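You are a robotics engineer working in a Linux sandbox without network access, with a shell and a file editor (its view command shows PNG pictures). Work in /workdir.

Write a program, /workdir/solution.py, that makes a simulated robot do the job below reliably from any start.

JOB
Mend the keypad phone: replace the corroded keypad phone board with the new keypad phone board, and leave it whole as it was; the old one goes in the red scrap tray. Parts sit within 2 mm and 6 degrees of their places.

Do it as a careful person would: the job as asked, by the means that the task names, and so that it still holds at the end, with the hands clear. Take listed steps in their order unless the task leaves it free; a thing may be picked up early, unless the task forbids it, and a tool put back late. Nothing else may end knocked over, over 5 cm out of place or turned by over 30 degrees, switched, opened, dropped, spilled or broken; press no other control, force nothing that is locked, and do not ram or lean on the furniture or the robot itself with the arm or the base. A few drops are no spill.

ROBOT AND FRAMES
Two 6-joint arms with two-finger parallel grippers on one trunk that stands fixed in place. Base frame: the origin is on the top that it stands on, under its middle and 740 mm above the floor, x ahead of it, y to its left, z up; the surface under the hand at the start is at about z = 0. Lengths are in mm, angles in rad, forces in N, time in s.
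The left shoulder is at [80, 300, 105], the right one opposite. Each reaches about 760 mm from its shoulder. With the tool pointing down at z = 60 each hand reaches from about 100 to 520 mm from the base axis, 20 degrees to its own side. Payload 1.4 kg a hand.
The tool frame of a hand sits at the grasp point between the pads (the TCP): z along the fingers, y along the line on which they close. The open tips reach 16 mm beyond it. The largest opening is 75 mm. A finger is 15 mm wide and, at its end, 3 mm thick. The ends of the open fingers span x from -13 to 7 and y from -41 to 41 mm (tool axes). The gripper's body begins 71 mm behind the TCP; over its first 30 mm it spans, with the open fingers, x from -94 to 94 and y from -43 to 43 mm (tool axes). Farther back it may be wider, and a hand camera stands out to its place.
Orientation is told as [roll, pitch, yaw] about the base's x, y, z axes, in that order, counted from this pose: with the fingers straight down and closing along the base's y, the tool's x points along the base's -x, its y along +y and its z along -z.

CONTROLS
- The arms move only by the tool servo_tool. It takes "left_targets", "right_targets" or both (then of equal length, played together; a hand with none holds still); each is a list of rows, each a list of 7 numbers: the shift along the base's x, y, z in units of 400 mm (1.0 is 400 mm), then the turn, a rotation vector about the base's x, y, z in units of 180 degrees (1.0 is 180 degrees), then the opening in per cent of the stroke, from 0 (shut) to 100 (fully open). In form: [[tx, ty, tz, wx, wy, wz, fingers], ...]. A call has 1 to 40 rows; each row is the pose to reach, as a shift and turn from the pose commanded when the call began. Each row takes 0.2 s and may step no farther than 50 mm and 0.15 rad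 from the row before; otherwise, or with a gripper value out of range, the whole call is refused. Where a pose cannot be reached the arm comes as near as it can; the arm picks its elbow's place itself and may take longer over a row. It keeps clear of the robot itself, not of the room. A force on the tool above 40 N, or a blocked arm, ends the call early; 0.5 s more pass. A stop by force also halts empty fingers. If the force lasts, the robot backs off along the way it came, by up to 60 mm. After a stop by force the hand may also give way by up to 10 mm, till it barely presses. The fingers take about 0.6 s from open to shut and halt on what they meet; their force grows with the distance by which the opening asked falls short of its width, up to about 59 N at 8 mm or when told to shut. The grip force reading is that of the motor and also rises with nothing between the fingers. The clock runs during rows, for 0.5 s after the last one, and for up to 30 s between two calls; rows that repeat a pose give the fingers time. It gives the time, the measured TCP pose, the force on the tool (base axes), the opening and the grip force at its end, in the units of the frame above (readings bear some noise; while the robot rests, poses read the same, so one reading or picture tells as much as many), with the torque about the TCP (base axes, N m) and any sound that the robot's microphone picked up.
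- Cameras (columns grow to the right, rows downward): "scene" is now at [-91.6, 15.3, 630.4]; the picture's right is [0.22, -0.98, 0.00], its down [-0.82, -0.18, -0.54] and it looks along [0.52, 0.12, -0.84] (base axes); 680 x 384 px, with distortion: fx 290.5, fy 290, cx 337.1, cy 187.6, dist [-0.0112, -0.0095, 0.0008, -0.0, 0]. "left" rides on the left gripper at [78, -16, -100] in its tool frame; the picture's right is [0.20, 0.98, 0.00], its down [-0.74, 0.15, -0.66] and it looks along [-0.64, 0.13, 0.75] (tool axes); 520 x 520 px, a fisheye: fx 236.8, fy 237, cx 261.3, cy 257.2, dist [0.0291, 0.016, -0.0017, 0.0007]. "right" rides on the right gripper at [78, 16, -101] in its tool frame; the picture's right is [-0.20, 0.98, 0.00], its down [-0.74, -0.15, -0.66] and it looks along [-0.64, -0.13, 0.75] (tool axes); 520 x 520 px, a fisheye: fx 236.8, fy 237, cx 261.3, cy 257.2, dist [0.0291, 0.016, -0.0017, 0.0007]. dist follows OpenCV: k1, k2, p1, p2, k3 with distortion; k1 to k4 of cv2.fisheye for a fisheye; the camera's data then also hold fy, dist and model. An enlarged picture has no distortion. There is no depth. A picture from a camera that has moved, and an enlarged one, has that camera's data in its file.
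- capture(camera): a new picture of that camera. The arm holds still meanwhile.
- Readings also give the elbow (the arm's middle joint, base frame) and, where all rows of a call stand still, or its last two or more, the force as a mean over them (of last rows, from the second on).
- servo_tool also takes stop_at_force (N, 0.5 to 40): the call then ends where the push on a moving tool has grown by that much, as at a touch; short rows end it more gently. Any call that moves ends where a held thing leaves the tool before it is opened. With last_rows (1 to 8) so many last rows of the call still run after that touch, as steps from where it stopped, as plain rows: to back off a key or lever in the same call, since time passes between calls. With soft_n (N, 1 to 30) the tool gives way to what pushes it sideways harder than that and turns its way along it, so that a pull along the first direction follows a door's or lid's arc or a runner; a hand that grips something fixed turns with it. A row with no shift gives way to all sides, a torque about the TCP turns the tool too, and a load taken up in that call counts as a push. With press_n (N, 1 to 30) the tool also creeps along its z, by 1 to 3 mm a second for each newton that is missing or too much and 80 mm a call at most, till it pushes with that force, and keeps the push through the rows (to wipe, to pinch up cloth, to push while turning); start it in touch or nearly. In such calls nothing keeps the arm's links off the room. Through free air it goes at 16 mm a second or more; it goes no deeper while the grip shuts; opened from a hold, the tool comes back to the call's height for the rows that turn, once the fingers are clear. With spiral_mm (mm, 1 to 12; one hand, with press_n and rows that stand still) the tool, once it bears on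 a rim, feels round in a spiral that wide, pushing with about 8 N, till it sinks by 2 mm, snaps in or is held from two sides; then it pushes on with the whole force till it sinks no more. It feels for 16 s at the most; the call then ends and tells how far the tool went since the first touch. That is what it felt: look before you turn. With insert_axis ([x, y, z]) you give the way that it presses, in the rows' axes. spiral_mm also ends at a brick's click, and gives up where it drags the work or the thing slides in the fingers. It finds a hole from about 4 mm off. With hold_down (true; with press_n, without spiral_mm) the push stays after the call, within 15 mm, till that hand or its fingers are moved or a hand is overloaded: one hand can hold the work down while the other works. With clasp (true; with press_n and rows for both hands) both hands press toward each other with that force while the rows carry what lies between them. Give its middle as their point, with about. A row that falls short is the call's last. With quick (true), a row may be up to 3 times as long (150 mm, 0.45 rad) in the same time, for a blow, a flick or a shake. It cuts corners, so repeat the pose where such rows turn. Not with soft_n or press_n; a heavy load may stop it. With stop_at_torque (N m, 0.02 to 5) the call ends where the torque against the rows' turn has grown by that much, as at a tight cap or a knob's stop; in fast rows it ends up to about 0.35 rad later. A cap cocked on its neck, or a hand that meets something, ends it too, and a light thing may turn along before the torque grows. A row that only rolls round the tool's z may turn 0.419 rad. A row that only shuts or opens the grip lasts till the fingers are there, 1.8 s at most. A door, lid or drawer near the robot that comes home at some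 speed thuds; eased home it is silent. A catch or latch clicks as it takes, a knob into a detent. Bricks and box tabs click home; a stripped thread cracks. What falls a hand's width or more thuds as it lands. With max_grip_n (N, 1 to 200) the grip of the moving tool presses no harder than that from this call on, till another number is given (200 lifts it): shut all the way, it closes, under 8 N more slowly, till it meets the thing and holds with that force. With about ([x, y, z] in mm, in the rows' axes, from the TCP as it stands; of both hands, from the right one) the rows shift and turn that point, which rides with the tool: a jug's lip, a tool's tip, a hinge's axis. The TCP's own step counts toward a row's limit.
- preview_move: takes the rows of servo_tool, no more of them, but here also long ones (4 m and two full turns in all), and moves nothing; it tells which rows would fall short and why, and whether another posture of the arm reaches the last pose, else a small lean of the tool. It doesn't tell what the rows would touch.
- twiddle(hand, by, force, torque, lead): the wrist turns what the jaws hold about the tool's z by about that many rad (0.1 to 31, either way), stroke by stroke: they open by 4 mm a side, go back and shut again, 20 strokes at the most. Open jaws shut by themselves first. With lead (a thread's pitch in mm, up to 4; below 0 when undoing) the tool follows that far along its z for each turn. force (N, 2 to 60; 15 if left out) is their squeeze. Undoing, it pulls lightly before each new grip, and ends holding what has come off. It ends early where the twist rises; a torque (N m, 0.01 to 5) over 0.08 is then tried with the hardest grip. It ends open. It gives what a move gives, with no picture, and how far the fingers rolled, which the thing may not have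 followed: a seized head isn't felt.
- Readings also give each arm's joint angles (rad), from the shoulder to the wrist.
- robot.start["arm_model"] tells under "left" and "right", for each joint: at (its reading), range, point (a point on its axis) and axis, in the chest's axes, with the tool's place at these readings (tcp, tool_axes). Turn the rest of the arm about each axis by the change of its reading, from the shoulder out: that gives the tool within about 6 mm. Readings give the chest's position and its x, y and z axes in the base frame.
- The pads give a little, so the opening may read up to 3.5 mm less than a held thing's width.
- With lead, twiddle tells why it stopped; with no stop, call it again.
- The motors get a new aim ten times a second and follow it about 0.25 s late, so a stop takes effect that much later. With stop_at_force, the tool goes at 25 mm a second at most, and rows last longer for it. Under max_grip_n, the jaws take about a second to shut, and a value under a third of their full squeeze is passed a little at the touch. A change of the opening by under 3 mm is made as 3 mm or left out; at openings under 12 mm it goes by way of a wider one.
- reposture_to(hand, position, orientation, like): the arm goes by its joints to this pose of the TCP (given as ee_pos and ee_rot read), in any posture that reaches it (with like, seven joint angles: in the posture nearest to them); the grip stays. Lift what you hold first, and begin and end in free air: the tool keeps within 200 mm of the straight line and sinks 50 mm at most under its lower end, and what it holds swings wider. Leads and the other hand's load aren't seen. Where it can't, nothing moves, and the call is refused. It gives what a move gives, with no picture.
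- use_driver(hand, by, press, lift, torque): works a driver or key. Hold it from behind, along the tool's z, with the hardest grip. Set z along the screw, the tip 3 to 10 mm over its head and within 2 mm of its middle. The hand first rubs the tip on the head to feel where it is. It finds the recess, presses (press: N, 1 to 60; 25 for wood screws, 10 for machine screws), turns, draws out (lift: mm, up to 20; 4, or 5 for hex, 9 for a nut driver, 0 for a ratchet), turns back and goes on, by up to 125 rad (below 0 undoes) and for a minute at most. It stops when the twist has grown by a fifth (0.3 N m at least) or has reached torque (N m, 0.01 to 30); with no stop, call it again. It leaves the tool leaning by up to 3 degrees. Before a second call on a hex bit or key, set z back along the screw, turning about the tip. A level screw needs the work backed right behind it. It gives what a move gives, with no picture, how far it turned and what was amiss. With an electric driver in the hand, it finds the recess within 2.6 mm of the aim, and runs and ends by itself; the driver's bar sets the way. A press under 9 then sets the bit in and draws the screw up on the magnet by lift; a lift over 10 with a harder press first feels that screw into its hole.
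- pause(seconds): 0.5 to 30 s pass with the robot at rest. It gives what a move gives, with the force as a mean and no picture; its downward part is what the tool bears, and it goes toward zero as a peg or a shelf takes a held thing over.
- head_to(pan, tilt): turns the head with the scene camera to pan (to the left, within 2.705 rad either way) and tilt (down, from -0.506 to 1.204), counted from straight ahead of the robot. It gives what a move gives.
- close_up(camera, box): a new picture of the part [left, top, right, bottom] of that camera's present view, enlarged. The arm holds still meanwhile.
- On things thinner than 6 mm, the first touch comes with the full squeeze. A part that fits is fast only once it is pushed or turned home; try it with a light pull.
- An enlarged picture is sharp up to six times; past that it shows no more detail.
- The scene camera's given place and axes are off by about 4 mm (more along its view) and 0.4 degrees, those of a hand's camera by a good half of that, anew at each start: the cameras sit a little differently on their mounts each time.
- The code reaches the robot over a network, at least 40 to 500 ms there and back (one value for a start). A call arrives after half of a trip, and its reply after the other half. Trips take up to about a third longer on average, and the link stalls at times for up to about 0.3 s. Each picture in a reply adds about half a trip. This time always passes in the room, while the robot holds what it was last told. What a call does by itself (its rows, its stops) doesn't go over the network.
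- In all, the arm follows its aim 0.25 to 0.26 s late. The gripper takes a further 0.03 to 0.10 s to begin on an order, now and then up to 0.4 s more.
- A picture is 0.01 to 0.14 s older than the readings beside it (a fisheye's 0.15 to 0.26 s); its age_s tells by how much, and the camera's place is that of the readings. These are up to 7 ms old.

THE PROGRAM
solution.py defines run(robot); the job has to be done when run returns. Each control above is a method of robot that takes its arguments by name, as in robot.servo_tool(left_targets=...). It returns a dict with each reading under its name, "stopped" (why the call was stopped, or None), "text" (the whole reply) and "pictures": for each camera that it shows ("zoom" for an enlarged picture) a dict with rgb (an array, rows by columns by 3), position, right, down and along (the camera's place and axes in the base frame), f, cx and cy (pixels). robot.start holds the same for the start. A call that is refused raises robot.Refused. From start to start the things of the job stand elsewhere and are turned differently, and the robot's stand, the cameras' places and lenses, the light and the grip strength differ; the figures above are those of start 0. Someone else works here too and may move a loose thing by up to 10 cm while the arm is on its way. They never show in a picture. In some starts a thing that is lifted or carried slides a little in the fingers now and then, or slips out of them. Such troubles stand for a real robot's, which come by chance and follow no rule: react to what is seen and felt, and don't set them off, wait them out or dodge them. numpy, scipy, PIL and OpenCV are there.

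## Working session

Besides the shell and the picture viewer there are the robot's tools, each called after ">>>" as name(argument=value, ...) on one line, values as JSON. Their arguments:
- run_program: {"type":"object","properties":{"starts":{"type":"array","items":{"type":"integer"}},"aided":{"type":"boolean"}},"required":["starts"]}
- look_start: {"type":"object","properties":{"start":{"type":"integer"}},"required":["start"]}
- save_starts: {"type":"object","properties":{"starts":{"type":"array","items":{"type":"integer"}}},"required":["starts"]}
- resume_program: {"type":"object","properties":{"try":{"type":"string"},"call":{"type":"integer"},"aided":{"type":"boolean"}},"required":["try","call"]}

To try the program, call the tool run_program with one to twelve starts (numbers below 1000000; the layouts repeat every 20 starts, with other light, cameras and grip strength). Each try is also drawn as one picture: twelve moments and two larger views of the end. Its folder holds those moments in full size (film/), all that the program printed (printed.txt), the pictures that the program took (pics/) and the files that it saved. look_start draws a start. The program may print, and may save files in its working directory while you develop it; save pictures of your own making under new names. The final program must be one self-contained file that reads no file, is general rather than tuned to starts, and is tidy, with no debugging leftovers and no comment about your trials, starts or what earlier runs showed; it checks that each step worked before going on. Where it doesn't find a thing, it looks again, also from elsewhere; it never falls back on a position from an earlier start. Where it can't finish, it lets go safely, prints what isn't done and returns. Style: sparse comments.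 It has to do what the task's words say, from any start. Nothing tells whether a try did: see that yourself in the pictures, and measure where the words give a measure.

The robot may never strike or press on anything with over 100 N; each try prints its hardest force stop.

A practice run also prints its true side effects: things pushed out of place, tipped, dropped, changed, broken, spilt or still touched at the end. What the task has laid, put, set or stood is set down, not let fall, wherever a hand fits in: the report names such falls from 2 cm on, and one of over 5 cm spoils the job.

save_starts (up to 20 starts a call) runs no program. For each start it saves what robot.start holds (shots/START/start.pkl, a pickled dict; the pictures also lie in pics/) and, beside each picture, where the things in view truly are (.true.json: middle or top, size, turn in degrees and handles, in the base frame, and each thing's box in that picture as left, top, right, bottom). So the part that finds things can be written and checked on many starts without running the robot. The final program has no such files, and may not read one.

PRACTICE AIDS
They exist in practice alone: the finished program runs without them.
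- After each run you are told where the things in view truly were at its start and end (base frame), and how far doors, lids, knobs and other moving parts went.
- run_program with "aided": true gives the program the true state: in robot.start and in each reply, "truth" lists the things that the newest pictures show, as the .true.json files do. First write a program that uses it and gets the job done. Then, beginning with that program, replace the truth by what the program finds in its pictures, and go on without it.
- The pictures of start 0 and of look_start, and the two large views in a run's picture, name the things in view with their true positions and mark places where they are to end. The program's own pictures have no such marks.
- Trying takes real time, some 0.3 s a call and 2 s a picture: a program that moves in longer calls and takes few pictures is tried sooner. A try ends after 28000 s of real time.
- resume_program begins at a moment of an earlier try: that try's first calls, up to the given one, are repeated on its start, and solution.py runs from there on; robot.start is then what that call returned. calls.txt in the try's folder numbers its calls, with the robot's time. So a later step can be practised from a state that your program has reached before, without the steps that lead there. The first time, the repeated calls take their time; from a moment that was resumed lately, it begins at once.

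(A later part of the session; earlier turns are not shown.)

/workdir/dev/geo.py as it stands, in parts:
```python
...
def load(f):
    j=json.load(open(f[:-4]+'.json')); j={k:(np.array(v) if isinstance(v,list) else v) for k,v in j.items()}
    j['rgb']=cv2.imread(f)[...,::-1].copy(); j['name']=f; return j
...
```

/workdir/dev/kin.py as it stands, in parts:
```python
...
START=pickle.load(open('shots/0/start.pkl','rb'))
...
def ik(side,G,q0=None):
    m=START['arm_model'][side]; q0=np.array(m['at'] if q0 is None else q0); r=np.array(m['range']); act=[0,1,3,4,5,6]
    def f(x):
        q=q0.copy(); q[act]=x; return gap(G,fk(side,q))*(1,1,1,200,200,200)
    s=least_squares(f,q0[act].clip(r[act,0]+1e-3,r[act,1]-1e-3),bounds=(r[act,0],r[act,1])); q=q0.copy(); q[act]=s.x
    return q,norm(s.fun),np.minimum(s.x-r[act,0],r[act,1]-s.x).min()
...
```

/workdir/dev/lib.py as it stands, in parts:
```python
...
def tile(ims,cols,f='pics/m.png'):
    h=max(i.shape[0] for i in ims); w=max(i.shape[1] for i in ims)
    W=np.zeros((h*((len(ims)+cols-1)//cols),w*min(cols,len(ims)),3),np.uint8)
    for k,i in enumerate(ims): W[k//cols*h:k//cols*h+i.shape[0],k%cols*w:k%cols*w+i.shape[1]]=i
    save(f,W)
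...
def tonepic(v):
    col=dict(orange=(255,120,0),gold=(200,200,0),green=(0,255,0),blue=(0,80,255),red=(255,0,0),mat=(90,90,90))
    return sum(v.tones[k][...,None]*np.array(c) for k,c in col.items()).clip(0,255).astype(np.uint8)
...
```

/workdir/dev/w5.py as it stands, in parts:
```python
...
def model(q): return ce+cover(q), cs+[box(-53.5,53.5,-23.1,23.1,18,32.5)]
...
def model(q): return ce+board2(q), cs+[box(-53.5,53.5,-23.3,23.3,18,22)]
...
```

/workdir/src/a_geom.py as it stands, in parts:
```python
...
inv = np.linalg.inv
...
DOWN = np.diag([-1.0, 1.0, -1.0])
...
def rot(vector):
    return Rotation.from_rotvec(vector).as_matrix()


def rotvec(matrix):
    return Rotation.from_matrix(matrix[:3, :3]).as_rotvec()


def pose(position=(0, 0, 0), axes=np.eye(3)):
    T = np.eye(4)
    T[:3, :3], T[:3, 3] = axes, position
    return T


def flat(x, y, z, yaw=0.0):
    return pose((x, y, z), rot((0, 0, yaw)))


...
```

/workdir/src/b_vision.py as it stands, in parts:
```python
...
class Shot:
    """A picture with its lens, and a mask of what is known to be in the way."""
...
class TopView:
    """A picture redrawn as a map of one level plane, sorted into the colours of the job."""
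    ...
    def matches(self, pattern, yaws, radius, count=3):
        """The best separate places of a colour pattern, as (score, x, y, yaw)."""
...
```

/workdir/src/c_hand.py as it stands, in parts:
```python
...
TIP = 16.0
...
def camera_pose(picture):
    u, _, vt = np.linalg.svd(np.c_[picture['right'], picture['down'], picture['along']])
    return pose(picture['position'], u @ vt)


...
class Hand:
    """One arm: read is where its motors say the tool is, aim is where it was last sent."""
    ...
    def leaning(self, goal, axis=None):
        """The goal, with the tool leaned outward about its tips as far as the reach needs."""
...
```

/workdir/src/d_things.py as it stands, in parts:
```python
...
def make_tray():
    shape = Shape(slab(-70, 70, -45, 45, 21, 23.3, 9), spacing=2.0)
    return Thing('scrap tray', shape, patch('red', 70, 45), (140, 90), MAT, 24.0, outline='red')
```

```bash
cd /workdir; cut -c1-220 runs/028_start4/trace.txt | sed -n '/> scrap_old/,$p' | head -70; echo ======; cut -c1-220 runs/028_start15/trace.txt | sed -n '/> find scrap/,$p' | head -30
```

```text
[75 134s] > scrap_old_board
[75 134s] > find phone clamp
[76 137s]   travel l [332.  72.  95.] miss [ 0.3  1.4 -1.4] [ 0.3 -0.  -0.1] calls 1
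[77 137s]   glance left phone clamp True [328.84  69.38  12.66] 35 [0.88, 0.43, 0.36]
[78 137s]   m l ['phone'] 0.98/710 tip [ 0.13 -5.41 74.19] [ 5.5 -1.6 -0.1]   f [ 2.6 -0.8  1.3] op 56.3
[78 137s]   lean 0 floor 4.9
[78 137s] > find corroded board
[79 139s]   travel l [332.  69.  95.] miss [-0.3 -0.4 -2.2] [ 0.4 -0.   0.2] calls 1
[80 139s]   glance left corroded board True [329.71  68.76   4.89] 35 [0.8, 0.46, 0.33]
[81 139s] ! measure left corroded board the corroded board is not where it was
[82 146s]   travel l [330.  69.  94.] miss [-0.2 -0.1 -1.7] [ 0.2 -0.1 -0.7] calls 1
[83 146s]   glance left corroded board True [329.71  68.76   4.89] 35 [0.81, 0.43, 0.33]
[84 146s]   m l ['corro'] 0.78/240 0.69/211 0.94/288 0.64/196 tip [-2.68 -6.59 73.58] [ 6.1 -2.2 -1.2]   f [-0.1  0.5  1.1] op 56.3
[85 146s]   m l ['phone', 'corro'] 0.93/656 0.94/290 tip [-2.08 -6.26 73.09] [ 5.7 -1.8 -1.1]  rel [ 0.14 -0.12 -0.15 -1.2   0.56  0.27]  f [-0.1  0.5  1.1] op 56.3
[85 146s] > fetch corroded board
[85 146s] > find corroded board
[86 152s]   travel l [330.  68.  93.] miss [ 0.4 -0.8 -0.8] [ 0.1 -0.2  0.1] calls 1
[87 152s]   glance left corroded board True [330.4   69.05   4.85] 35 [0.82, 0.46, 0.33]
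[88 152s]   m l ['corro'] 0.91/280 0.67/207 tip [-3.17 -7.76 72.73] [ 6.7 -2.4  0.2]   f [-0.7  0.4  0.2] op 56.3
[88 152s] > grasp corroded board
[91 163s]   m l ['corro'] 0.61/189 0.91/268 tip [-2.17 -3.43 33.81] [ 0.2 -0.1  0.5]   f [0.9 0.4 0.1] op 51.4
[93 169s]   m l ['corro'] 0.91/281 tip [-1.5  -0.96 27.04] [-0.3  0.4 -0.1]   f [ 0.4 -0.6  0.6] op 51.4
[95 173s]   m l ['corro'] 0.90/276 tip [ 0.42 -0.11 20.29] [ 0.7 -0.2  0.1]   f [ 0.  -0.4 -0.8] op 51.4
[97 178s]   raise (16,) [ 0.56 -1.17  4.6 ] [-0.4  0.2 -1.7]
[98 178s]   m l ['corro'] 0.93/239 tip [ 0.35 -0.2  21.39] [-0.2  0.2  0. ]   inhand [-0.35  0.19 -0.79  0.18 -0.17 -0.04] f [-0.4  0.2 -1.7] op 42.3
[98 178s] > find scrap tray
[99 181s]   travel l [349. -75.  64.] miss [-3.3  4.   6.3] [ 1.   0.8 -0.3] calls 1
[100 181s]   glance left scrap tray True [ 314. -184.    0.] -90 [0.57, 0.56, 0.42]
[101 185s]   travel l [ 370. -141.   70.] miss [-0.5  0.1  0. ] [-0.1  0.2 -0.3] calls 1
[102 185s]   glance left scrap tray True [ 308. -190.    0.] -90 [0.68, 0.44, 0.34]
[103 185s]   m l ['scrap'] 0.71/126 tip [-59.11  72.38  85.87] [  9.7 -15.6  31.7]   f [-0.2  2.4  0.2] op 42.3
[104 188s] REACH row 1 (row 1: the arm can't take that pose from this posture; short by 6.0 mm and 0.035 rad)
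[104 188s] ! scrap_old_board a move of the left arm was cut short
[104 188s] > recover
[105 189s] > unbrace
[105 189s] > scrap_old_board
[105 189s] > fetch corroded board
[106 189s]   m l ['corro'] 0.47/126 0.95/241 tip [ 0.62 -0.17 20.68] [  1.8 -15.1  -0. ]   inhand [-0.2   0.22  0.02 -1.76 15.1   0.04] f [-20.2  30.3  -8.9] op 42.3
[106 189s] > find scrap tray
[107 193s] STOPPED stopped in row 3 (left hand): the force on the tool passed its limit at 40 N (the readings are from after the stop); the commanded pose is now the measured one
[107 193s] ! find scrap tray a move of the left arm was cut short
[107 193s] ! scrap_old_board a move of the left arm was cut short
[107 193s] > recover
[108 196s] > unbrace
[108 196s] > scrap_old_board
[108 196s] > fetch corroded board
[109 196s]   m l ['corro'] 0.93/236 tip [ 0.86 -0.12 20.57] [  2.  -15.7  -0.1]   inhand [-0.39  0.18  0.2  -2.04 15.69  0.07] f [ 2.6 -3.   1.4] op 42.3
[109 196s] > find scrap tray
[113 202s] ! find scrap tray the left hand has not arrived
[113 202s] ! scrap_old_board the left hand has not arrived
[113 202s] > recover
[114 203s] > unbrace
[114 203s] > scrap_old_board
[114 203s] > fetch corroded board
[115 203s]   m l ['corro'] 0.93/237 tip [ 0.58 -0.18 20.67] [  1.6 -15.6  -0. ]   inhand [-0.15  0.22  0.02 -1.58 15.65  0.04] f [ 0.3  0.6 -0.7] op 42.3
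[115 203s] > find scrap tray
[116 205s]   travel l [ 350. -171.   70.] miss [ 5.4  0.6 -0.8] [ 0.  -0.8  0.3] calls 1
[117 205s]   glance left scrap tray True [ 304.34 -202.02  -23.61] -90 [0.64, 0.48, 0.42]
[118 205s]   m l ['scrap'] 0.77/138 tip [-21.32  45.79  71.88] [  8.3 -27.5  32.3]   f [ 0.5 -0.6  0.2] op 42.3
[119 212s] STOPPED stopped in row 17 (left hand): the held thing left the tool; the commanded pose is now the measured one
[119 212s] ! scrap_old_board a move of the left arm was cut short
[119 212s] > recover
[120 213s] > unbrace
[120 213s] > scrap_old_board
[120 213s] > fetch corroded board
[120 213s] ! measure left corroded board the corroded board slipped out of the fingers
[120 213s] ! fetch corroded board the corroded board slipped out of the fingers
[120 213s] ! scrap_old_board the corroded board slipped out of the fingers
[120 213s] > recover
[122 217s] > unbrace
======
[97 176s] > find scrap tray
[98 180s]   travel l [ 325. -150.   67.] miss [-0.9 -0.9 -0.5] [ 0.3  0.3 -0.6] calls 1
[99 180s]   glance left scrap tray True [ 322. -238.    0.] -5 [0.64, 0.46, 0.43]
[100 180s]   m l ['scrap'] 0.94/157 tip [ 1.56 75.51 47.05] [-9.5 -8.2  3.6]   f [-1.9  2.6 -1.3] op 42.4
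[102 185s]   m l ['scrap', 'corro'] 0.93/237 0.93/122 tip [-4.08  0.33 33.24] [-28.9   1.1  -0.4]  rel [ -4.2    1.67  13.41 -29.27   0.95  -0.47]  inhand [-0.18  0.03  1.12 -0.33 -0.11 -0.14] f [-0.9  2.4 -0.6] op 42.4
[102 185s] > set_down 
[105 194s]   raise (-4,) [ 1.47 -1.89  5.77] [-1.2  2.5 -1.1]
[106 196s]   raise (-4,) [ 0.27 -0.19  1.77] [-0.1 -1.5 -0.3]
[107 197s]   raise (-4,) [ 0.07  0.91 -2.23] [ 2.5 -4.7  0. ]
[107 197s] > release 7
[109 201s] REACH row 5 (row 5: the arm can't take that pose from this posture; short by 5.0 mm and 0.0 rad)
[109 201s] ! raise_by 28 a move of the left arm was cut short
[109 201s] ! release 7 a move of the left arm was cut short
[109 201s] ! set_down  a move of the left arm was cut short
[109 201s] ! scrap_old_board a move of the left arm was cut short
[109 201s] > recover
[111 204s] > unbrace
[111 204s] > scrap_old_board
[111 204s] > fetch corroded board
[111 204s] > find corroded board
[112 206s]   travel l [ 321. -233.   95.] miss [ 0.7 -1.6 -6.6] [ 0.6 -0.2  0.1] calls 1
[113 206s]   glance left corroded board True [ 314.96 -231.9    15.77] -5 [0.61, 0.29, 0.19]
[114 206s]   m l ['corro'] 0.95/291 0.71/217 tip [-1.09 -7.06 89.28] [-25.1 -14.2   0.6]   f [-0.3 -0.1 -0.4] op 56.5
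[114 206s] > grasp corroded board
[115 211s] REACH row 1 (row 1: the arm can't take that pose from this posture; short by 7.0 mm and 0.105 rad)
[115 211s] ! grasp corroded board a move of the left arm was cut short
[115 211s] ! fetch corroded board a move of the left arm was cut short
[115 211s] ! scrap_old_board a move of the left arm was cut short
[115 211s] > recover
[117 214s] > unbrace
```

```bash
cd /workdir && cut -c1-220 runs/028_start12/trace.txt | sed -n '/> line_up 14/,$p' | grep -v "travel\|glance\|lean\|> f" | head -90
```

```text
[120 249s] > line_up 14 1.5
[124 261s]   m l ['phone', 'new b'] 0.96/245 1.00/487 tip [ 0.47 -1.09 34.53] [ 0.7 -4.1 -0.2]  rel [-0.69 -1.27 14.94  0.08  0.59  0.21]  inhand [-1.16 -0.16  1.01 -0.61  0.68  0.41] f [-0.2  1.4 -0.3] op 42.4
[126 265s]   m l ['phone', 'new b'] 0.93/235 1.00/491 tip [ 2.1  -0.65 33.77] [ 0.1 -4.3 -0.6]  rel [ 1.47 -0.51 13.25 -0.78 -0.15 -0.43]  inhand [-0.63  0.14  0.08 -0.89  0.16  0.14] f [-2.1  1.8 -0.6] op 42.4
[126 265s] > line_up 5 0.7
[132 284s]   m l ['phone', 'new b'] 0.96/246 1.00/533 tip [ 0.48 -0.07 23.56] [ 0.5 -3.5  0.1]  rel [-0.16  0.04  3.28 -0.35  0.67  0.28]  inhand [-0.66  0.13  0.31 -0.83  0.19  0.15] f [0.5 0.  0.1] op 42.4
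[138 303s]   m l ['phone', 'new b'] 0.94/240 1.00/526 tip [ 0.86 -1.24 26.34] [ 0.4 -3.9 -0.3]  rel [-0.4  -1.46  7.17  0.06  0.89  0.18]  inhand [-1.27 -0.2   1.43 -0.36  0.81  0.42] f [ 1.7 -0.2 -0.9] op 42.4
[142 315s]   m l ['phone', 'new b'] 0.98/250 0.99/530 tip [ 1.34 -0.31 24.74] [-0.1 -4.5 -0.3]  rel [ 0.74 -0.18  4.57 -0.63 -0.42 -0.19]  inhand [-0.59  0.12  0.43 -0.55  0.05  0.16] f [ 0.3 -0.4  0.8] op 42.4
[148 334s]   m l ['phone', 'new b'] 0.98/251 1.00/535 tip [ 1.46  1.12 25.76] [ 0.1 -3.8  0. ]  rel [ 0.87  1.2   5.82 -0.44  0.18  0.12]  inhand [-0.59  0.08  0.65 -0.56  0.02  0.1 ] f [ 3.  -2.6  0.8] op 42.4
[148 334s] > work_onto_pins
[150 340s]   m l ['phone', 'new b'] 0.92/235 0.99/525 tip [ 0.52 -0.22 19.81] [ 0.2 -3.8 -0.1]  rel [ 0.11 -0.08 -0.32 -0.28  0.35  0.  ]  inhand [-0.43  0.14  0.47 -0.48  0.19  0.08] f [ 3.5 -3.4  2.9] op 42.4
[150 340s] > release
[152 345s]   raise (28,) [-0.17 -1.13  0.94] [-0.7  0.1 -2.1]
[153 345s]   m l ['phone', 'new b'] 1.00/584 0.94/289 tip [-0.29  0.04 42.91] [ 0.3 -3.4 -0.1]  rel [ 0.08 -0.08 -0.3  -0.22  0.32  0.  ]  f [-0.7  0.1 -2.1] op 52.4
[153 345s] > close_phone
[156 348s]   m l ['back '] 0.96/205 0.86/185 tip [-0.54 -0.89 85.53] [-0.8 -4.9 -0.1]   f [ 1.1 -0.8  0.7] op 52.4
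[156 348s] > grasp back of the phone
[159 359s]   m l ['back '] 1.00/214 tip [-0.96  2.54 48.33] [-0.5 -4.7 -0.1]   f [0.6 0.2 0.3] op 56.4
[162 366s]   m l ['back '] 1.00/214 tip [-0.5  -0.15 36.14] [ 0.  -4.2 -0.1]   f [-1.1  0.5  0.8] op 56.4
[166 378s]   m l ['back '] 1.00/214 tip [-0.54  0.57 23.97] [ 0.  -3.9 -0.1]   f [ 0.6 -0.3  0. ] op 56.4
[168 383s]   raise (16,) [ 1.24 -1.63  4.99] [-0.5  0.7 -1.5]
[169 383s]   m l ['back '] 1.00/150 tip [-0.48 -0.13 23.96] [ 0.  -3.9 -0.1]   inhand [ 0.48  0.13  0.04 -0.04 -0.05  0.15] f [-0.5  0.7 -1.5] op 46.4
[172 387s]   m l ['phone'] 1.00/534 tip [-2.97 69.57 51.27] [ 1.2 -6.   0. ]   f [-1.9  0.8 -0.5] op 46.4
[172 387s] > carry_to_clamp
[174 390s]   m l ['phone', 'back '] 0.97/146 1.00/439 tip [-1.13  1.56 51.57] [-0.  -4.1  0. ]  rel [-0.66  1.7  27.57 -0.01 -0.19  0.18]  inhand [ 0.46  0.14  0.    0.04 -0.06  0.14] f [ 0.   1.4 -0.5] op 46.4
[174 390s] > seat_back
[174 390s] > line_up 19 1.5
[178 401s]   m l ['phone', 'back '] 0.97/146 1.00/432 tip [-0.19 -1.07 44.17] [-0.  -4.  -0.2]  rel [ 0.27 -0.94 20.21 -0.09 -0.03 -0.02]  inhand [ 0.46  0.13  0.04 -0.06 -0.05  0.13] f [ 0.  -0.5  0. ] op 46.4
[178 401s] > line_up 12.5 0.8
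[180 406s]   m l ['phone', 'back '] 0.93/142 1.00/437 tip [-0.63 -1.13 36.86] [ 0. -4.  0.]  rel [-1.27 -1.2  13.46 -0.61 -0.56 -0.05]  inhand [-0.64 -0.07  0.61 -0.66 -0.53 -0.06] f [ 0.8 -0.7 -0.7] op 46.4
[186 425s]   m l ['phone', 'back '] 0.94/142 1.00/453 tip [ 0.43  0.67 34.89] [ 0.7 -3.5  0.1]  rel [-0.22  0.61 11.47  0.01 -0.03  0.03]  inhand [-0.64 -0.07  0.57 -0.68 -0.52 -0.07] f [-4.3  3.4 -1.1] op 46.4
[188 429s]   m l ['phone', 'back '] 0.93/141 1.00/444 tip [-0.02  0.61 30.48] [ 0.7 -4.1  0. ]  rel [-0.68  0.55  7.07  0.05 -0.66 -0.03]  inhand [-0.66 -0.08  0.59 -0.64 -0.52 -0.05] f [-1.1  0.4  1.1] op 46.4
[188 429s] ! seat_back the back has not gone between the guides
[188 429s] ! close_phone the back has not gone between the guides
[188 429s] > recover
[189 431s] > unbrace
[189 431s] > close_phone
[190 431s]   m l ['back '] 0.94/142 tip [ 0.57 -0.   23.55] [ 0.4 -3.4  0. ]   inhand [-0.56 -0.    0.44 -0.37 -0.58 -0.04] f [-1.9  1.3 -0.4] op 46.4
[193 434s]   m l ['phone'] 1.00/529 tip [-3.78 70.77 47.44] [ 1.  -5.2  0.3]   f [ 0.8 -0.9  0.1] op 46.4
[193 434s] > carry_to_clamp
[195 436s]   m l ['phone', 'back '] 0.93/141 0.99/429 tip [-0.15 -0.27 50.62] [ 0.2 -3.9  0.1]  rel [-0.78 -0.32 27.18 -0.33 -0.42  0.04]  inhand [-0.63 -0.05  0.56 -0.51 -0.54 -0.06] f [-1.1  0.9 -1. ] op 46.4
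[195 436s] > seat_back
[195 436s] > line_up 19 1.5
[197 441s]   m l ['phone', 'back '] 0.93/141 0.97/423 tip [ 1.11 -0.49 43.26] [ 0.4 -3.6  0. ]  rel [ 0.46 -0.56 19.82 -0.17 -0.1  -0.05]  inhand [-0.65 -0.07  0.56 -0.61 -0.51 -0.07] f [ 0.4 -0.8 -0.4] op 46.4
[197 441s] > line_up 12.5 0.8
[200 449s]   m l ['phone', 'back '] 0.93/142 0.99/431 tip [ 1.04  1.18 35.97] [ 0.5 -3.4  0.1]  rel [ 0.4   1.12 12.54 -0.17  0.05  0.06]  inhand [-0.64 -0.08  0.57 -0.69 -0.53 -0.09] f [ 5.2 -2.9 -0.2] op 46.4
[202 453s]   m l ['phone', 'back '] 0.93/140 1.00/429 tip [-0.31 -0.46 35.21] [ 0.8 -3.4  0.1]  rel [-0.99 -0.5  11.78  0.14  0.12  0.03]  inhand [-0.66 -0.05  0.57 -0.61 -0.52 -0.06] f [-0.6  0.  -1.1] op 46.4
[207 468s]   m l ['phone', 'back '] 0.93/142 1.00/438 tip [ 0.03  0.88 35.44] [ 0.6 -3.4  0.2]  rel [-0.63  0.8  12.03 -0.06  0.12  0.08]  inhand [-0.65 -0.09  0.58 -0.66 -0.52 -0.1 ] f [-0.7  0.9 -1.6] op 46.4
[211 480s]   m l ['phone', 'back '] 0.93/139 0.99/436 tip [ 1.02 -0.92 36.14] [ 0.5 -3.6  0.2]  rel [ 0.37 -0.97 12.74 -0.13 -0.11  0.12]  inhand [-0.65 -0.06  0.59 -0.67 -0.52 -0.09] f [ 1.7 -0.7  0.7] op 46.4
[213 484s]   m l ['phone', 'back '] 0.94/141 1.00/444 tip [-0.06 -0.56 30.73] [ 0.6 -3.8  0.1]  rel [-0.7  -0.56  7.31 -0.03 -0.29  0.07]  inhand [-0.63 -0.01  0.59 -0.59 -0.53 -0.06] f [-1.8  2.1  1.7] op 46.4
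[213 484s] ! seat_back the back has not gone between the guides
[213 484s] ! close_phone the back has not gone between the guides
[213 484s] > recover
[214 487s] > unbrace
[214 487s] > close_phone
[215 487s]   m l ['back '] 0.94/143 tip [ 0.58 -0.   23.56] [ 0.4 -3.4  0.1]   inhand [-0.56 -0.01  0.43 -0.39 -0.56 -0.07] f [-1.1  0.6 -0.6] op 46.4
[218 489s]   m l ['phone'] 0.98/528 tip [-1.51 70.48 49.04] [ 0.9 -5.2  0.3]   f [-0.1  0.7 -0.3] op 46.4
[218 489s] > carry_to_clamp
[220 492s]   m l ['phone', 'back '] 0.94/142 0.97/431 tip [ 0.81  1.43 50.65] [ 0.3 -3.7  0.2]  rel [ 0.18  1.39 27.23 -0.22 -0.27  0.1 ]  inhand [-0.63 -0.04  0.58 -0.52 -0.53 -0.09] f [-0.5 -0.3  0. ] op 46.4
[220 492s] > seat_back
[220 492s] > line_up 19 1.5
[222 496s]   m l ['phone', 'back '] 0.93/142 0.98/428 tip [ 0.89 -0.82 43.51] [ 0.5 -3.5  0.1]  rel [ 0.24 -0.85 20.1  -0.05  0.03 -0.01]  inhand [-0.64 -0.05  0.59 -0.6  -0.51 -0.09] f [ 0.4 -0.8  0.6] op 46.4
[222 496s] > line_up 12.5 0.8
[226 508s]   m l ['phone', 'back '] 0.94/142 1.00/430 tip [-0.19 -0.43 35.06] [ 0.5 -3.5 -0.1]  rel [-0.84 -0.47 11.68 -0.15 -0.   -0.12]  inhand [-0.63 -0.05  0.61 -0.65 -0.55 -0.09] f [ 0.7 -1.7 -0.5] op 46.4
[230 520s]   m l ['phone', 'back '] 0.94/142 1.00/441 tip [ 0.77 -0.19 36.29] [ 0.6 -3.5 -0. ]  rel [ 0.09 -0.26 12.87 -0.08 -0.01 -0.09]  inhand [-0.67 -0.08  0.58 -0.68 -0.52 -0.11] f [ 0.5  1.  -0.4] op 46.4
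[232 524s]   m l ['phone', 'back '] 0.95/143 1.00/483 tip [-0.14 -0.21 25.28] [ 0.6 -3.4 -0. ]  rel [0.25 0.01 1.33 0.58 0.57 0.17]  inhand [ 0.41  0.2   0.05  0.01 -0.07  0.17] f [0.  1.  0.7] op 46.4
[233 527s] HEARD snap
[234 531s] HEARD pop
[234 531s] pressed 28 1 [ 4.9 -2.7  1. ]
[234 531s] > release
[235 533s] HEARD snap
[236 535s]   raise (28,) [ 1.15 -0.09  3.35] [-0.2  0.9 -0.7]
[236 535s] > press_cover 30
[242 554s] pressed 30 2 [1.7 0.2 0.5]
[243 556s]   raise (22,) [ 1.69 -0.14  3.02] [ 0.1 -0.1 -0.5]
[245 558s]   m l ['phone', 'back '] 0.96/588 0.98/210 tip [-0.38  0.14 54.9 ] [ 0.  -4.1  0.1]  rel [-0.63 -0.14  0.33 -0.51 -0.63  0.06]  f [ 5.4 -2.9  1.1] op 60.2
[245 558s] > withdraw
[245 558s] > recover
[247 561s] > unbrace
```

```bash
cd /workdir && ls runs/028_start4/pics | sed -n 1,200p | grep png | tr '\n' ' '; python3 - <<'EOF'
exec(open('dev/lib.py').read())
ims=[]
for f in ('028_start4/pics/100_left','028_start4/pics/102_left','028_start4/pics/103_zoom','028_start15/pics/099_left'):
    im=cv2.imread(f'runs/{f}.png')
    if im is None: print('none',f); continue
    ims.append(cv2.resize(im[...,::-1],(440,440)))
tile(ims,4)
EOF
grep survey runs/028_start4/trace.txt
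```

```text
000_left.png 000_right.png 000_scene.png 001_zoom.png 002_zoom.png 003_scene.png 004_zoom.png 006_left.png 007_zoom.png 008_zoom.png 013_right.png 014_zoom.png 016_zoom.png 020_zoom.png 026_zoom.png 028_zoom.png 031_zoom.png 036_zoom.png 045_zoom.png 046_zoom.png 048_zoom.png 052_zoom.png 055_zoom.png 059_zoom.png 061_zoom.png 072_zoom.png 073_zoom.png 079_zoom.png 080_scene.png 081_zoom.png 083_zoom.png 093_zoom.png 095_left.png 096_zoom.png 098_left.png 099_zoom.png 102_left.png 103_zoom.png 104_zoom.png 106_left.png 107_zoom.png 111_zoom.png 114_zoom.png 116_zoom.png 120_zoom.png 122_left.png 124_left.png 125_zoom.png 129_zoom.png 132_zoom.png 139_zoom.png 141_left.png 142_zoom.png none 028_start4/pics/100_left
[4 0s] survey [('phone clamp', array([336.,  88.]), 35), ('new board', array([346., 304.]), 0), ('scrap tray', array([ 346., -142.]), 0)] True[ WARN:0@0.503] global loadsave.cpp:275 findDecoder imread_('runs/028_start4/pics/100_left.png'): can't open/read file: check file path/integrity
```

View /workdir/pics/m.png

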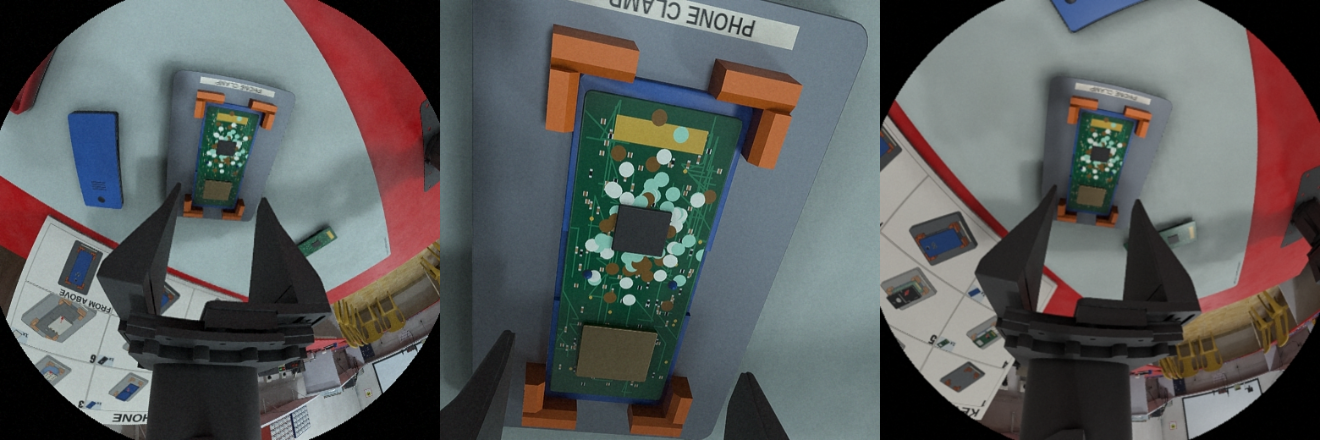

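```bash
cd /workdir && python3 - <<'EOF'
exec(open('dev/lib.py').read())
ims=[]
for f in ('028_start4/pics/122_left','028_start4/pics/124_left','028_start4/pics/125_zoom','028_start4/pics/004_zoom'):
    im=cv2.imread(f'runs/{f}.png')
    ims.append(cv2.resize(im[...,::-1],(440*im.shape[1]//im.shape[0],440))[:,:700])
tile(ims,2)
EOF
```

```text
(no output)
```

View /workdir/pics/m.png

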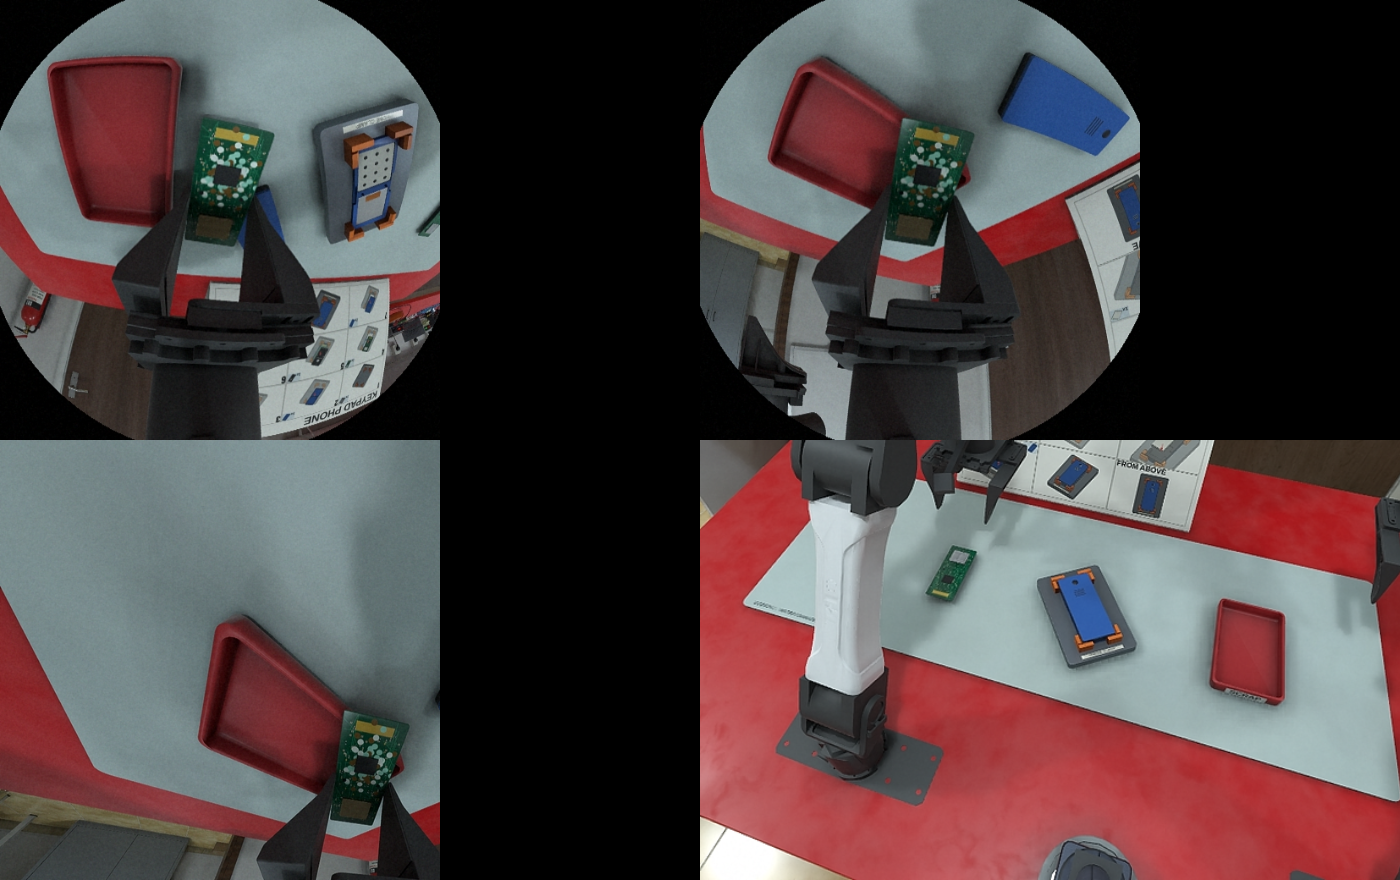

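```bash
cd /workdir && cat > dev/w11.py <<'EOF'
exec(open('dev/kin.py').read().split("if __name__")[0])
p=load('runs/028_start4/pics/122_left.png'); print({k:v for k,v in p.items() if k!='rgb'})
shot=Shot(p); cam=camera_pose(p); tray=make_tray(); ims=[]
for z,sl in ((0,0),(12,0),(24,0),(0,1),(12,1),(-12,1)):
    F=pose((346,-142,z),rot(np.radians([-5.5*sl*.8,-5.5*sl*.5+1.6*sl,0])))
    t=time.time(); v=TopView(shot,inv(F)@cam,(0,0),(180,180),24); m=v.matches(tray.pattern,np.radians(np.arange(-90,90,5)),95)
    print(z,sl,np.array(m[0]),time.time()-t); ims.append(tonepic(v))
tile(ims,6)
H=Hand.__new__(Hand); H.model=START['arm_model']['left']; H.joints=np.array(START['left_joint angles'])
print(H.model['range'])
for y in (-140,-226,-326):
  for z in (34,50):
    G=H.leaning(flat(326,y,z)@pose((0,0,0),DOWN)@pose((0,0,-TIP)),np.array([1.,0,0])); q,e,m=ik('left',G); print(y,z,np.degrees(rotvec(G[:3,:3]@DOWN)),q,e,m)
EOF
python3 dev/w11.py; grep -n "def load" -A8 dev/geo.py
```

```text
{'position': array([266.3, -85.1, 162.6]), 'right': array([-0.2 ,  0.97, -0.09]), 'down': array([0.7 , 0.21, 0.69]), 'along': array([ 0.69,  0.08, -0.72]), 'f': 236.8, 'cx': 261.3, 'cy': 257.2, 'fy': 237.0, 'dist': array([ 0.03,  0.02, -0.  ,  0.  ]), 'model': 'fisheye', 'age_s': 0.216, 'name': 'runs/028_start4/pics/122_left.png'}
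0 0 [  0.59 -30.   -46.    -1.57] 0.1344616413116455
12 0 [  0.54 -30.   -36.    -1.57] 0.12398910522460938
24 0 [  0.69  -4.   -24.     0.  ] 0.12559247016906738
0 1 [  0.55 -30.   -44.    -1.57] 0.12463831901550293
12 1 [  0.52   8.   -36.     0.09] 0.12382268905639648
-12 1 [  0.59 -28.   -52.    -1.57] 0.12555599212646484
[[-2.58309, 3.01942], [-1.53589, 2.05949], [0.0, 0.0], [0.03491, 3.05433], [-1.53589, 1.53589], [0.03491, 3.10669], [-2.05949, 2.05949]]
-140 34 [-10.   0.   0.] [0.92 1.16 0.   0.35 1.49 1.47 0.93] 1.22882623171392e-13 0.0409609171570966
-140 50 [-12.   0.   0.] [0.91 1.09 0.   0.41 1.47 1.44 0.92] 2.0432913788556662e-13 0.0691964702183292
-226 34 [-28.   0.   0.] [0.96 1.16 0.   0.43 1.13 1.3  1.01] 1.5580882559093265e-13 0.398398450762302
-226 50 [-30.   0.   0.] [0.95 1.1  0.   0.51 1.09 1.28 1.02] 1.3899435740746697e-13 0.444992871078121
-326 34 [0. 0. 0.] [1.11 1.28 0.   0.24 1.16 1.57 1.19] 119.6687250398814 0.20506704931783032
-326 50 [0. 0. 0.] [1.11 1.26 0.   0.24 1.18 1.56 1.19] 122.67093608560224 0.20506113685133484
9:def load(f):
10-    j=json.load(open(f[:-4]+'.json')); j={k:(np.array(v) if isinstance(v,list) else v) for k,v in j.items()}
11-    j['rgb']=cv2.imread(f)[...,::-1].copy(); j['name']=f; return j
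12-def camT(p):
13-    T=np.eye(4); M=np.c_[p['right'],p['down'],p['along']]; u,_,vt=np.linalg.svd(M); T[:3,:3]=u@vt; T[:3,3]=p['position']; return T
14-def poseT(x,y,z,yaw):
15-    T=np.eye(4); T[:3,:3]=rv([0,0,yaw]); T[:3,3]=x,y,z; return T
16-def se3(x):
17-    T=np.eye(4); T[:3,:3]=rv(x[3:6]); T[:3,3]=x[:3]; return T
```

View /workdir/pics/m.png

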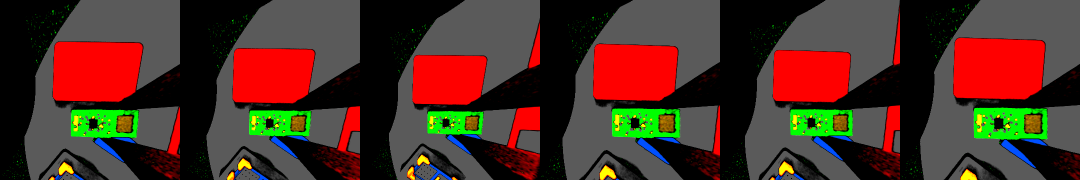

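```bash
cd /workdir && cut -c1-220 runs/028_start7/trace.txt | sed -n '/> find scrap/,/> fit_new/p'; grep -n truth runs/028_start7/trace.txt | head -30
```

```text
[195 425s] > find scrap tray
[196 429s]   travel l [335. -76.  66.] miss [ 0.5 -0.9 -0.9] [0.4 0.  0.3] calls 1
[197 429s]   glance left scrap tray True [ 336. -150.    0.] 0 [0.82, 0.5, 0.48]
[198 429s]   m l ['scrap'] 0.76/128 tip [-3.29 59.14 73.3 ] [10.7 -5.1 -0. ]   f [-2.   1.5 -1.2] op 42.4
[200 437s]   m l ['scrap', 'corro'] 0.90/231 0.69/104 1.00/121 tip [ 1.57  7.38 20.21] [-14.7   1.9  -0.5]  rel [  0.99   7.83  -1.   -14.89   1.68  -0.47]  inhand [-0.61  0.18 -0.55 -0.16 -0.22  0.02] f [-1.5  1.4 -0.3]
[200 437s] > set_down 
[202 444s]   raise (-4,) [ 0.15  0.51 -0.79] [ 0.7 -0.6 -0.9]
[203 445s]   raise (-4,) [ 0.85 -0.59  5.11] [ 1.6 -1.2  0.2]
[204 447s]   raise (-4,) [ 1.15 -0.69  2.71] [-1.5  0.2 -0.9]
[205 448s]   raise (-4,) [ 0.75 -0.29 -0.99] [ 1.5 -2.1  2.2]
[206 450s]   raise (-4,) [ 0.85 -0.29 -4.79] [ 1.2 -1.8  2.9]
[207 451s]   raise (-4,) [ 1.05 -0.39 -8.59] [ 1.2 -0.9  4.4]
[207 451s] > release 7
[209 456s]   raise (28,) [ 0.85  0.81 -2.29] [-0.5 -1.1  0.4]
[210 456s]   m l ['scrap', 'corro'] 1.00/146 0.91/281 tip [-0.62 -2.17 34.99] [-14.6   0.4  -0. ]  rel [ -1.4   -0.45 -14.45  -0.1    0.22   0.15]  f [-0.5 -1.1  0.4] op 50.4
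[210 456s] > fit_new_board
```

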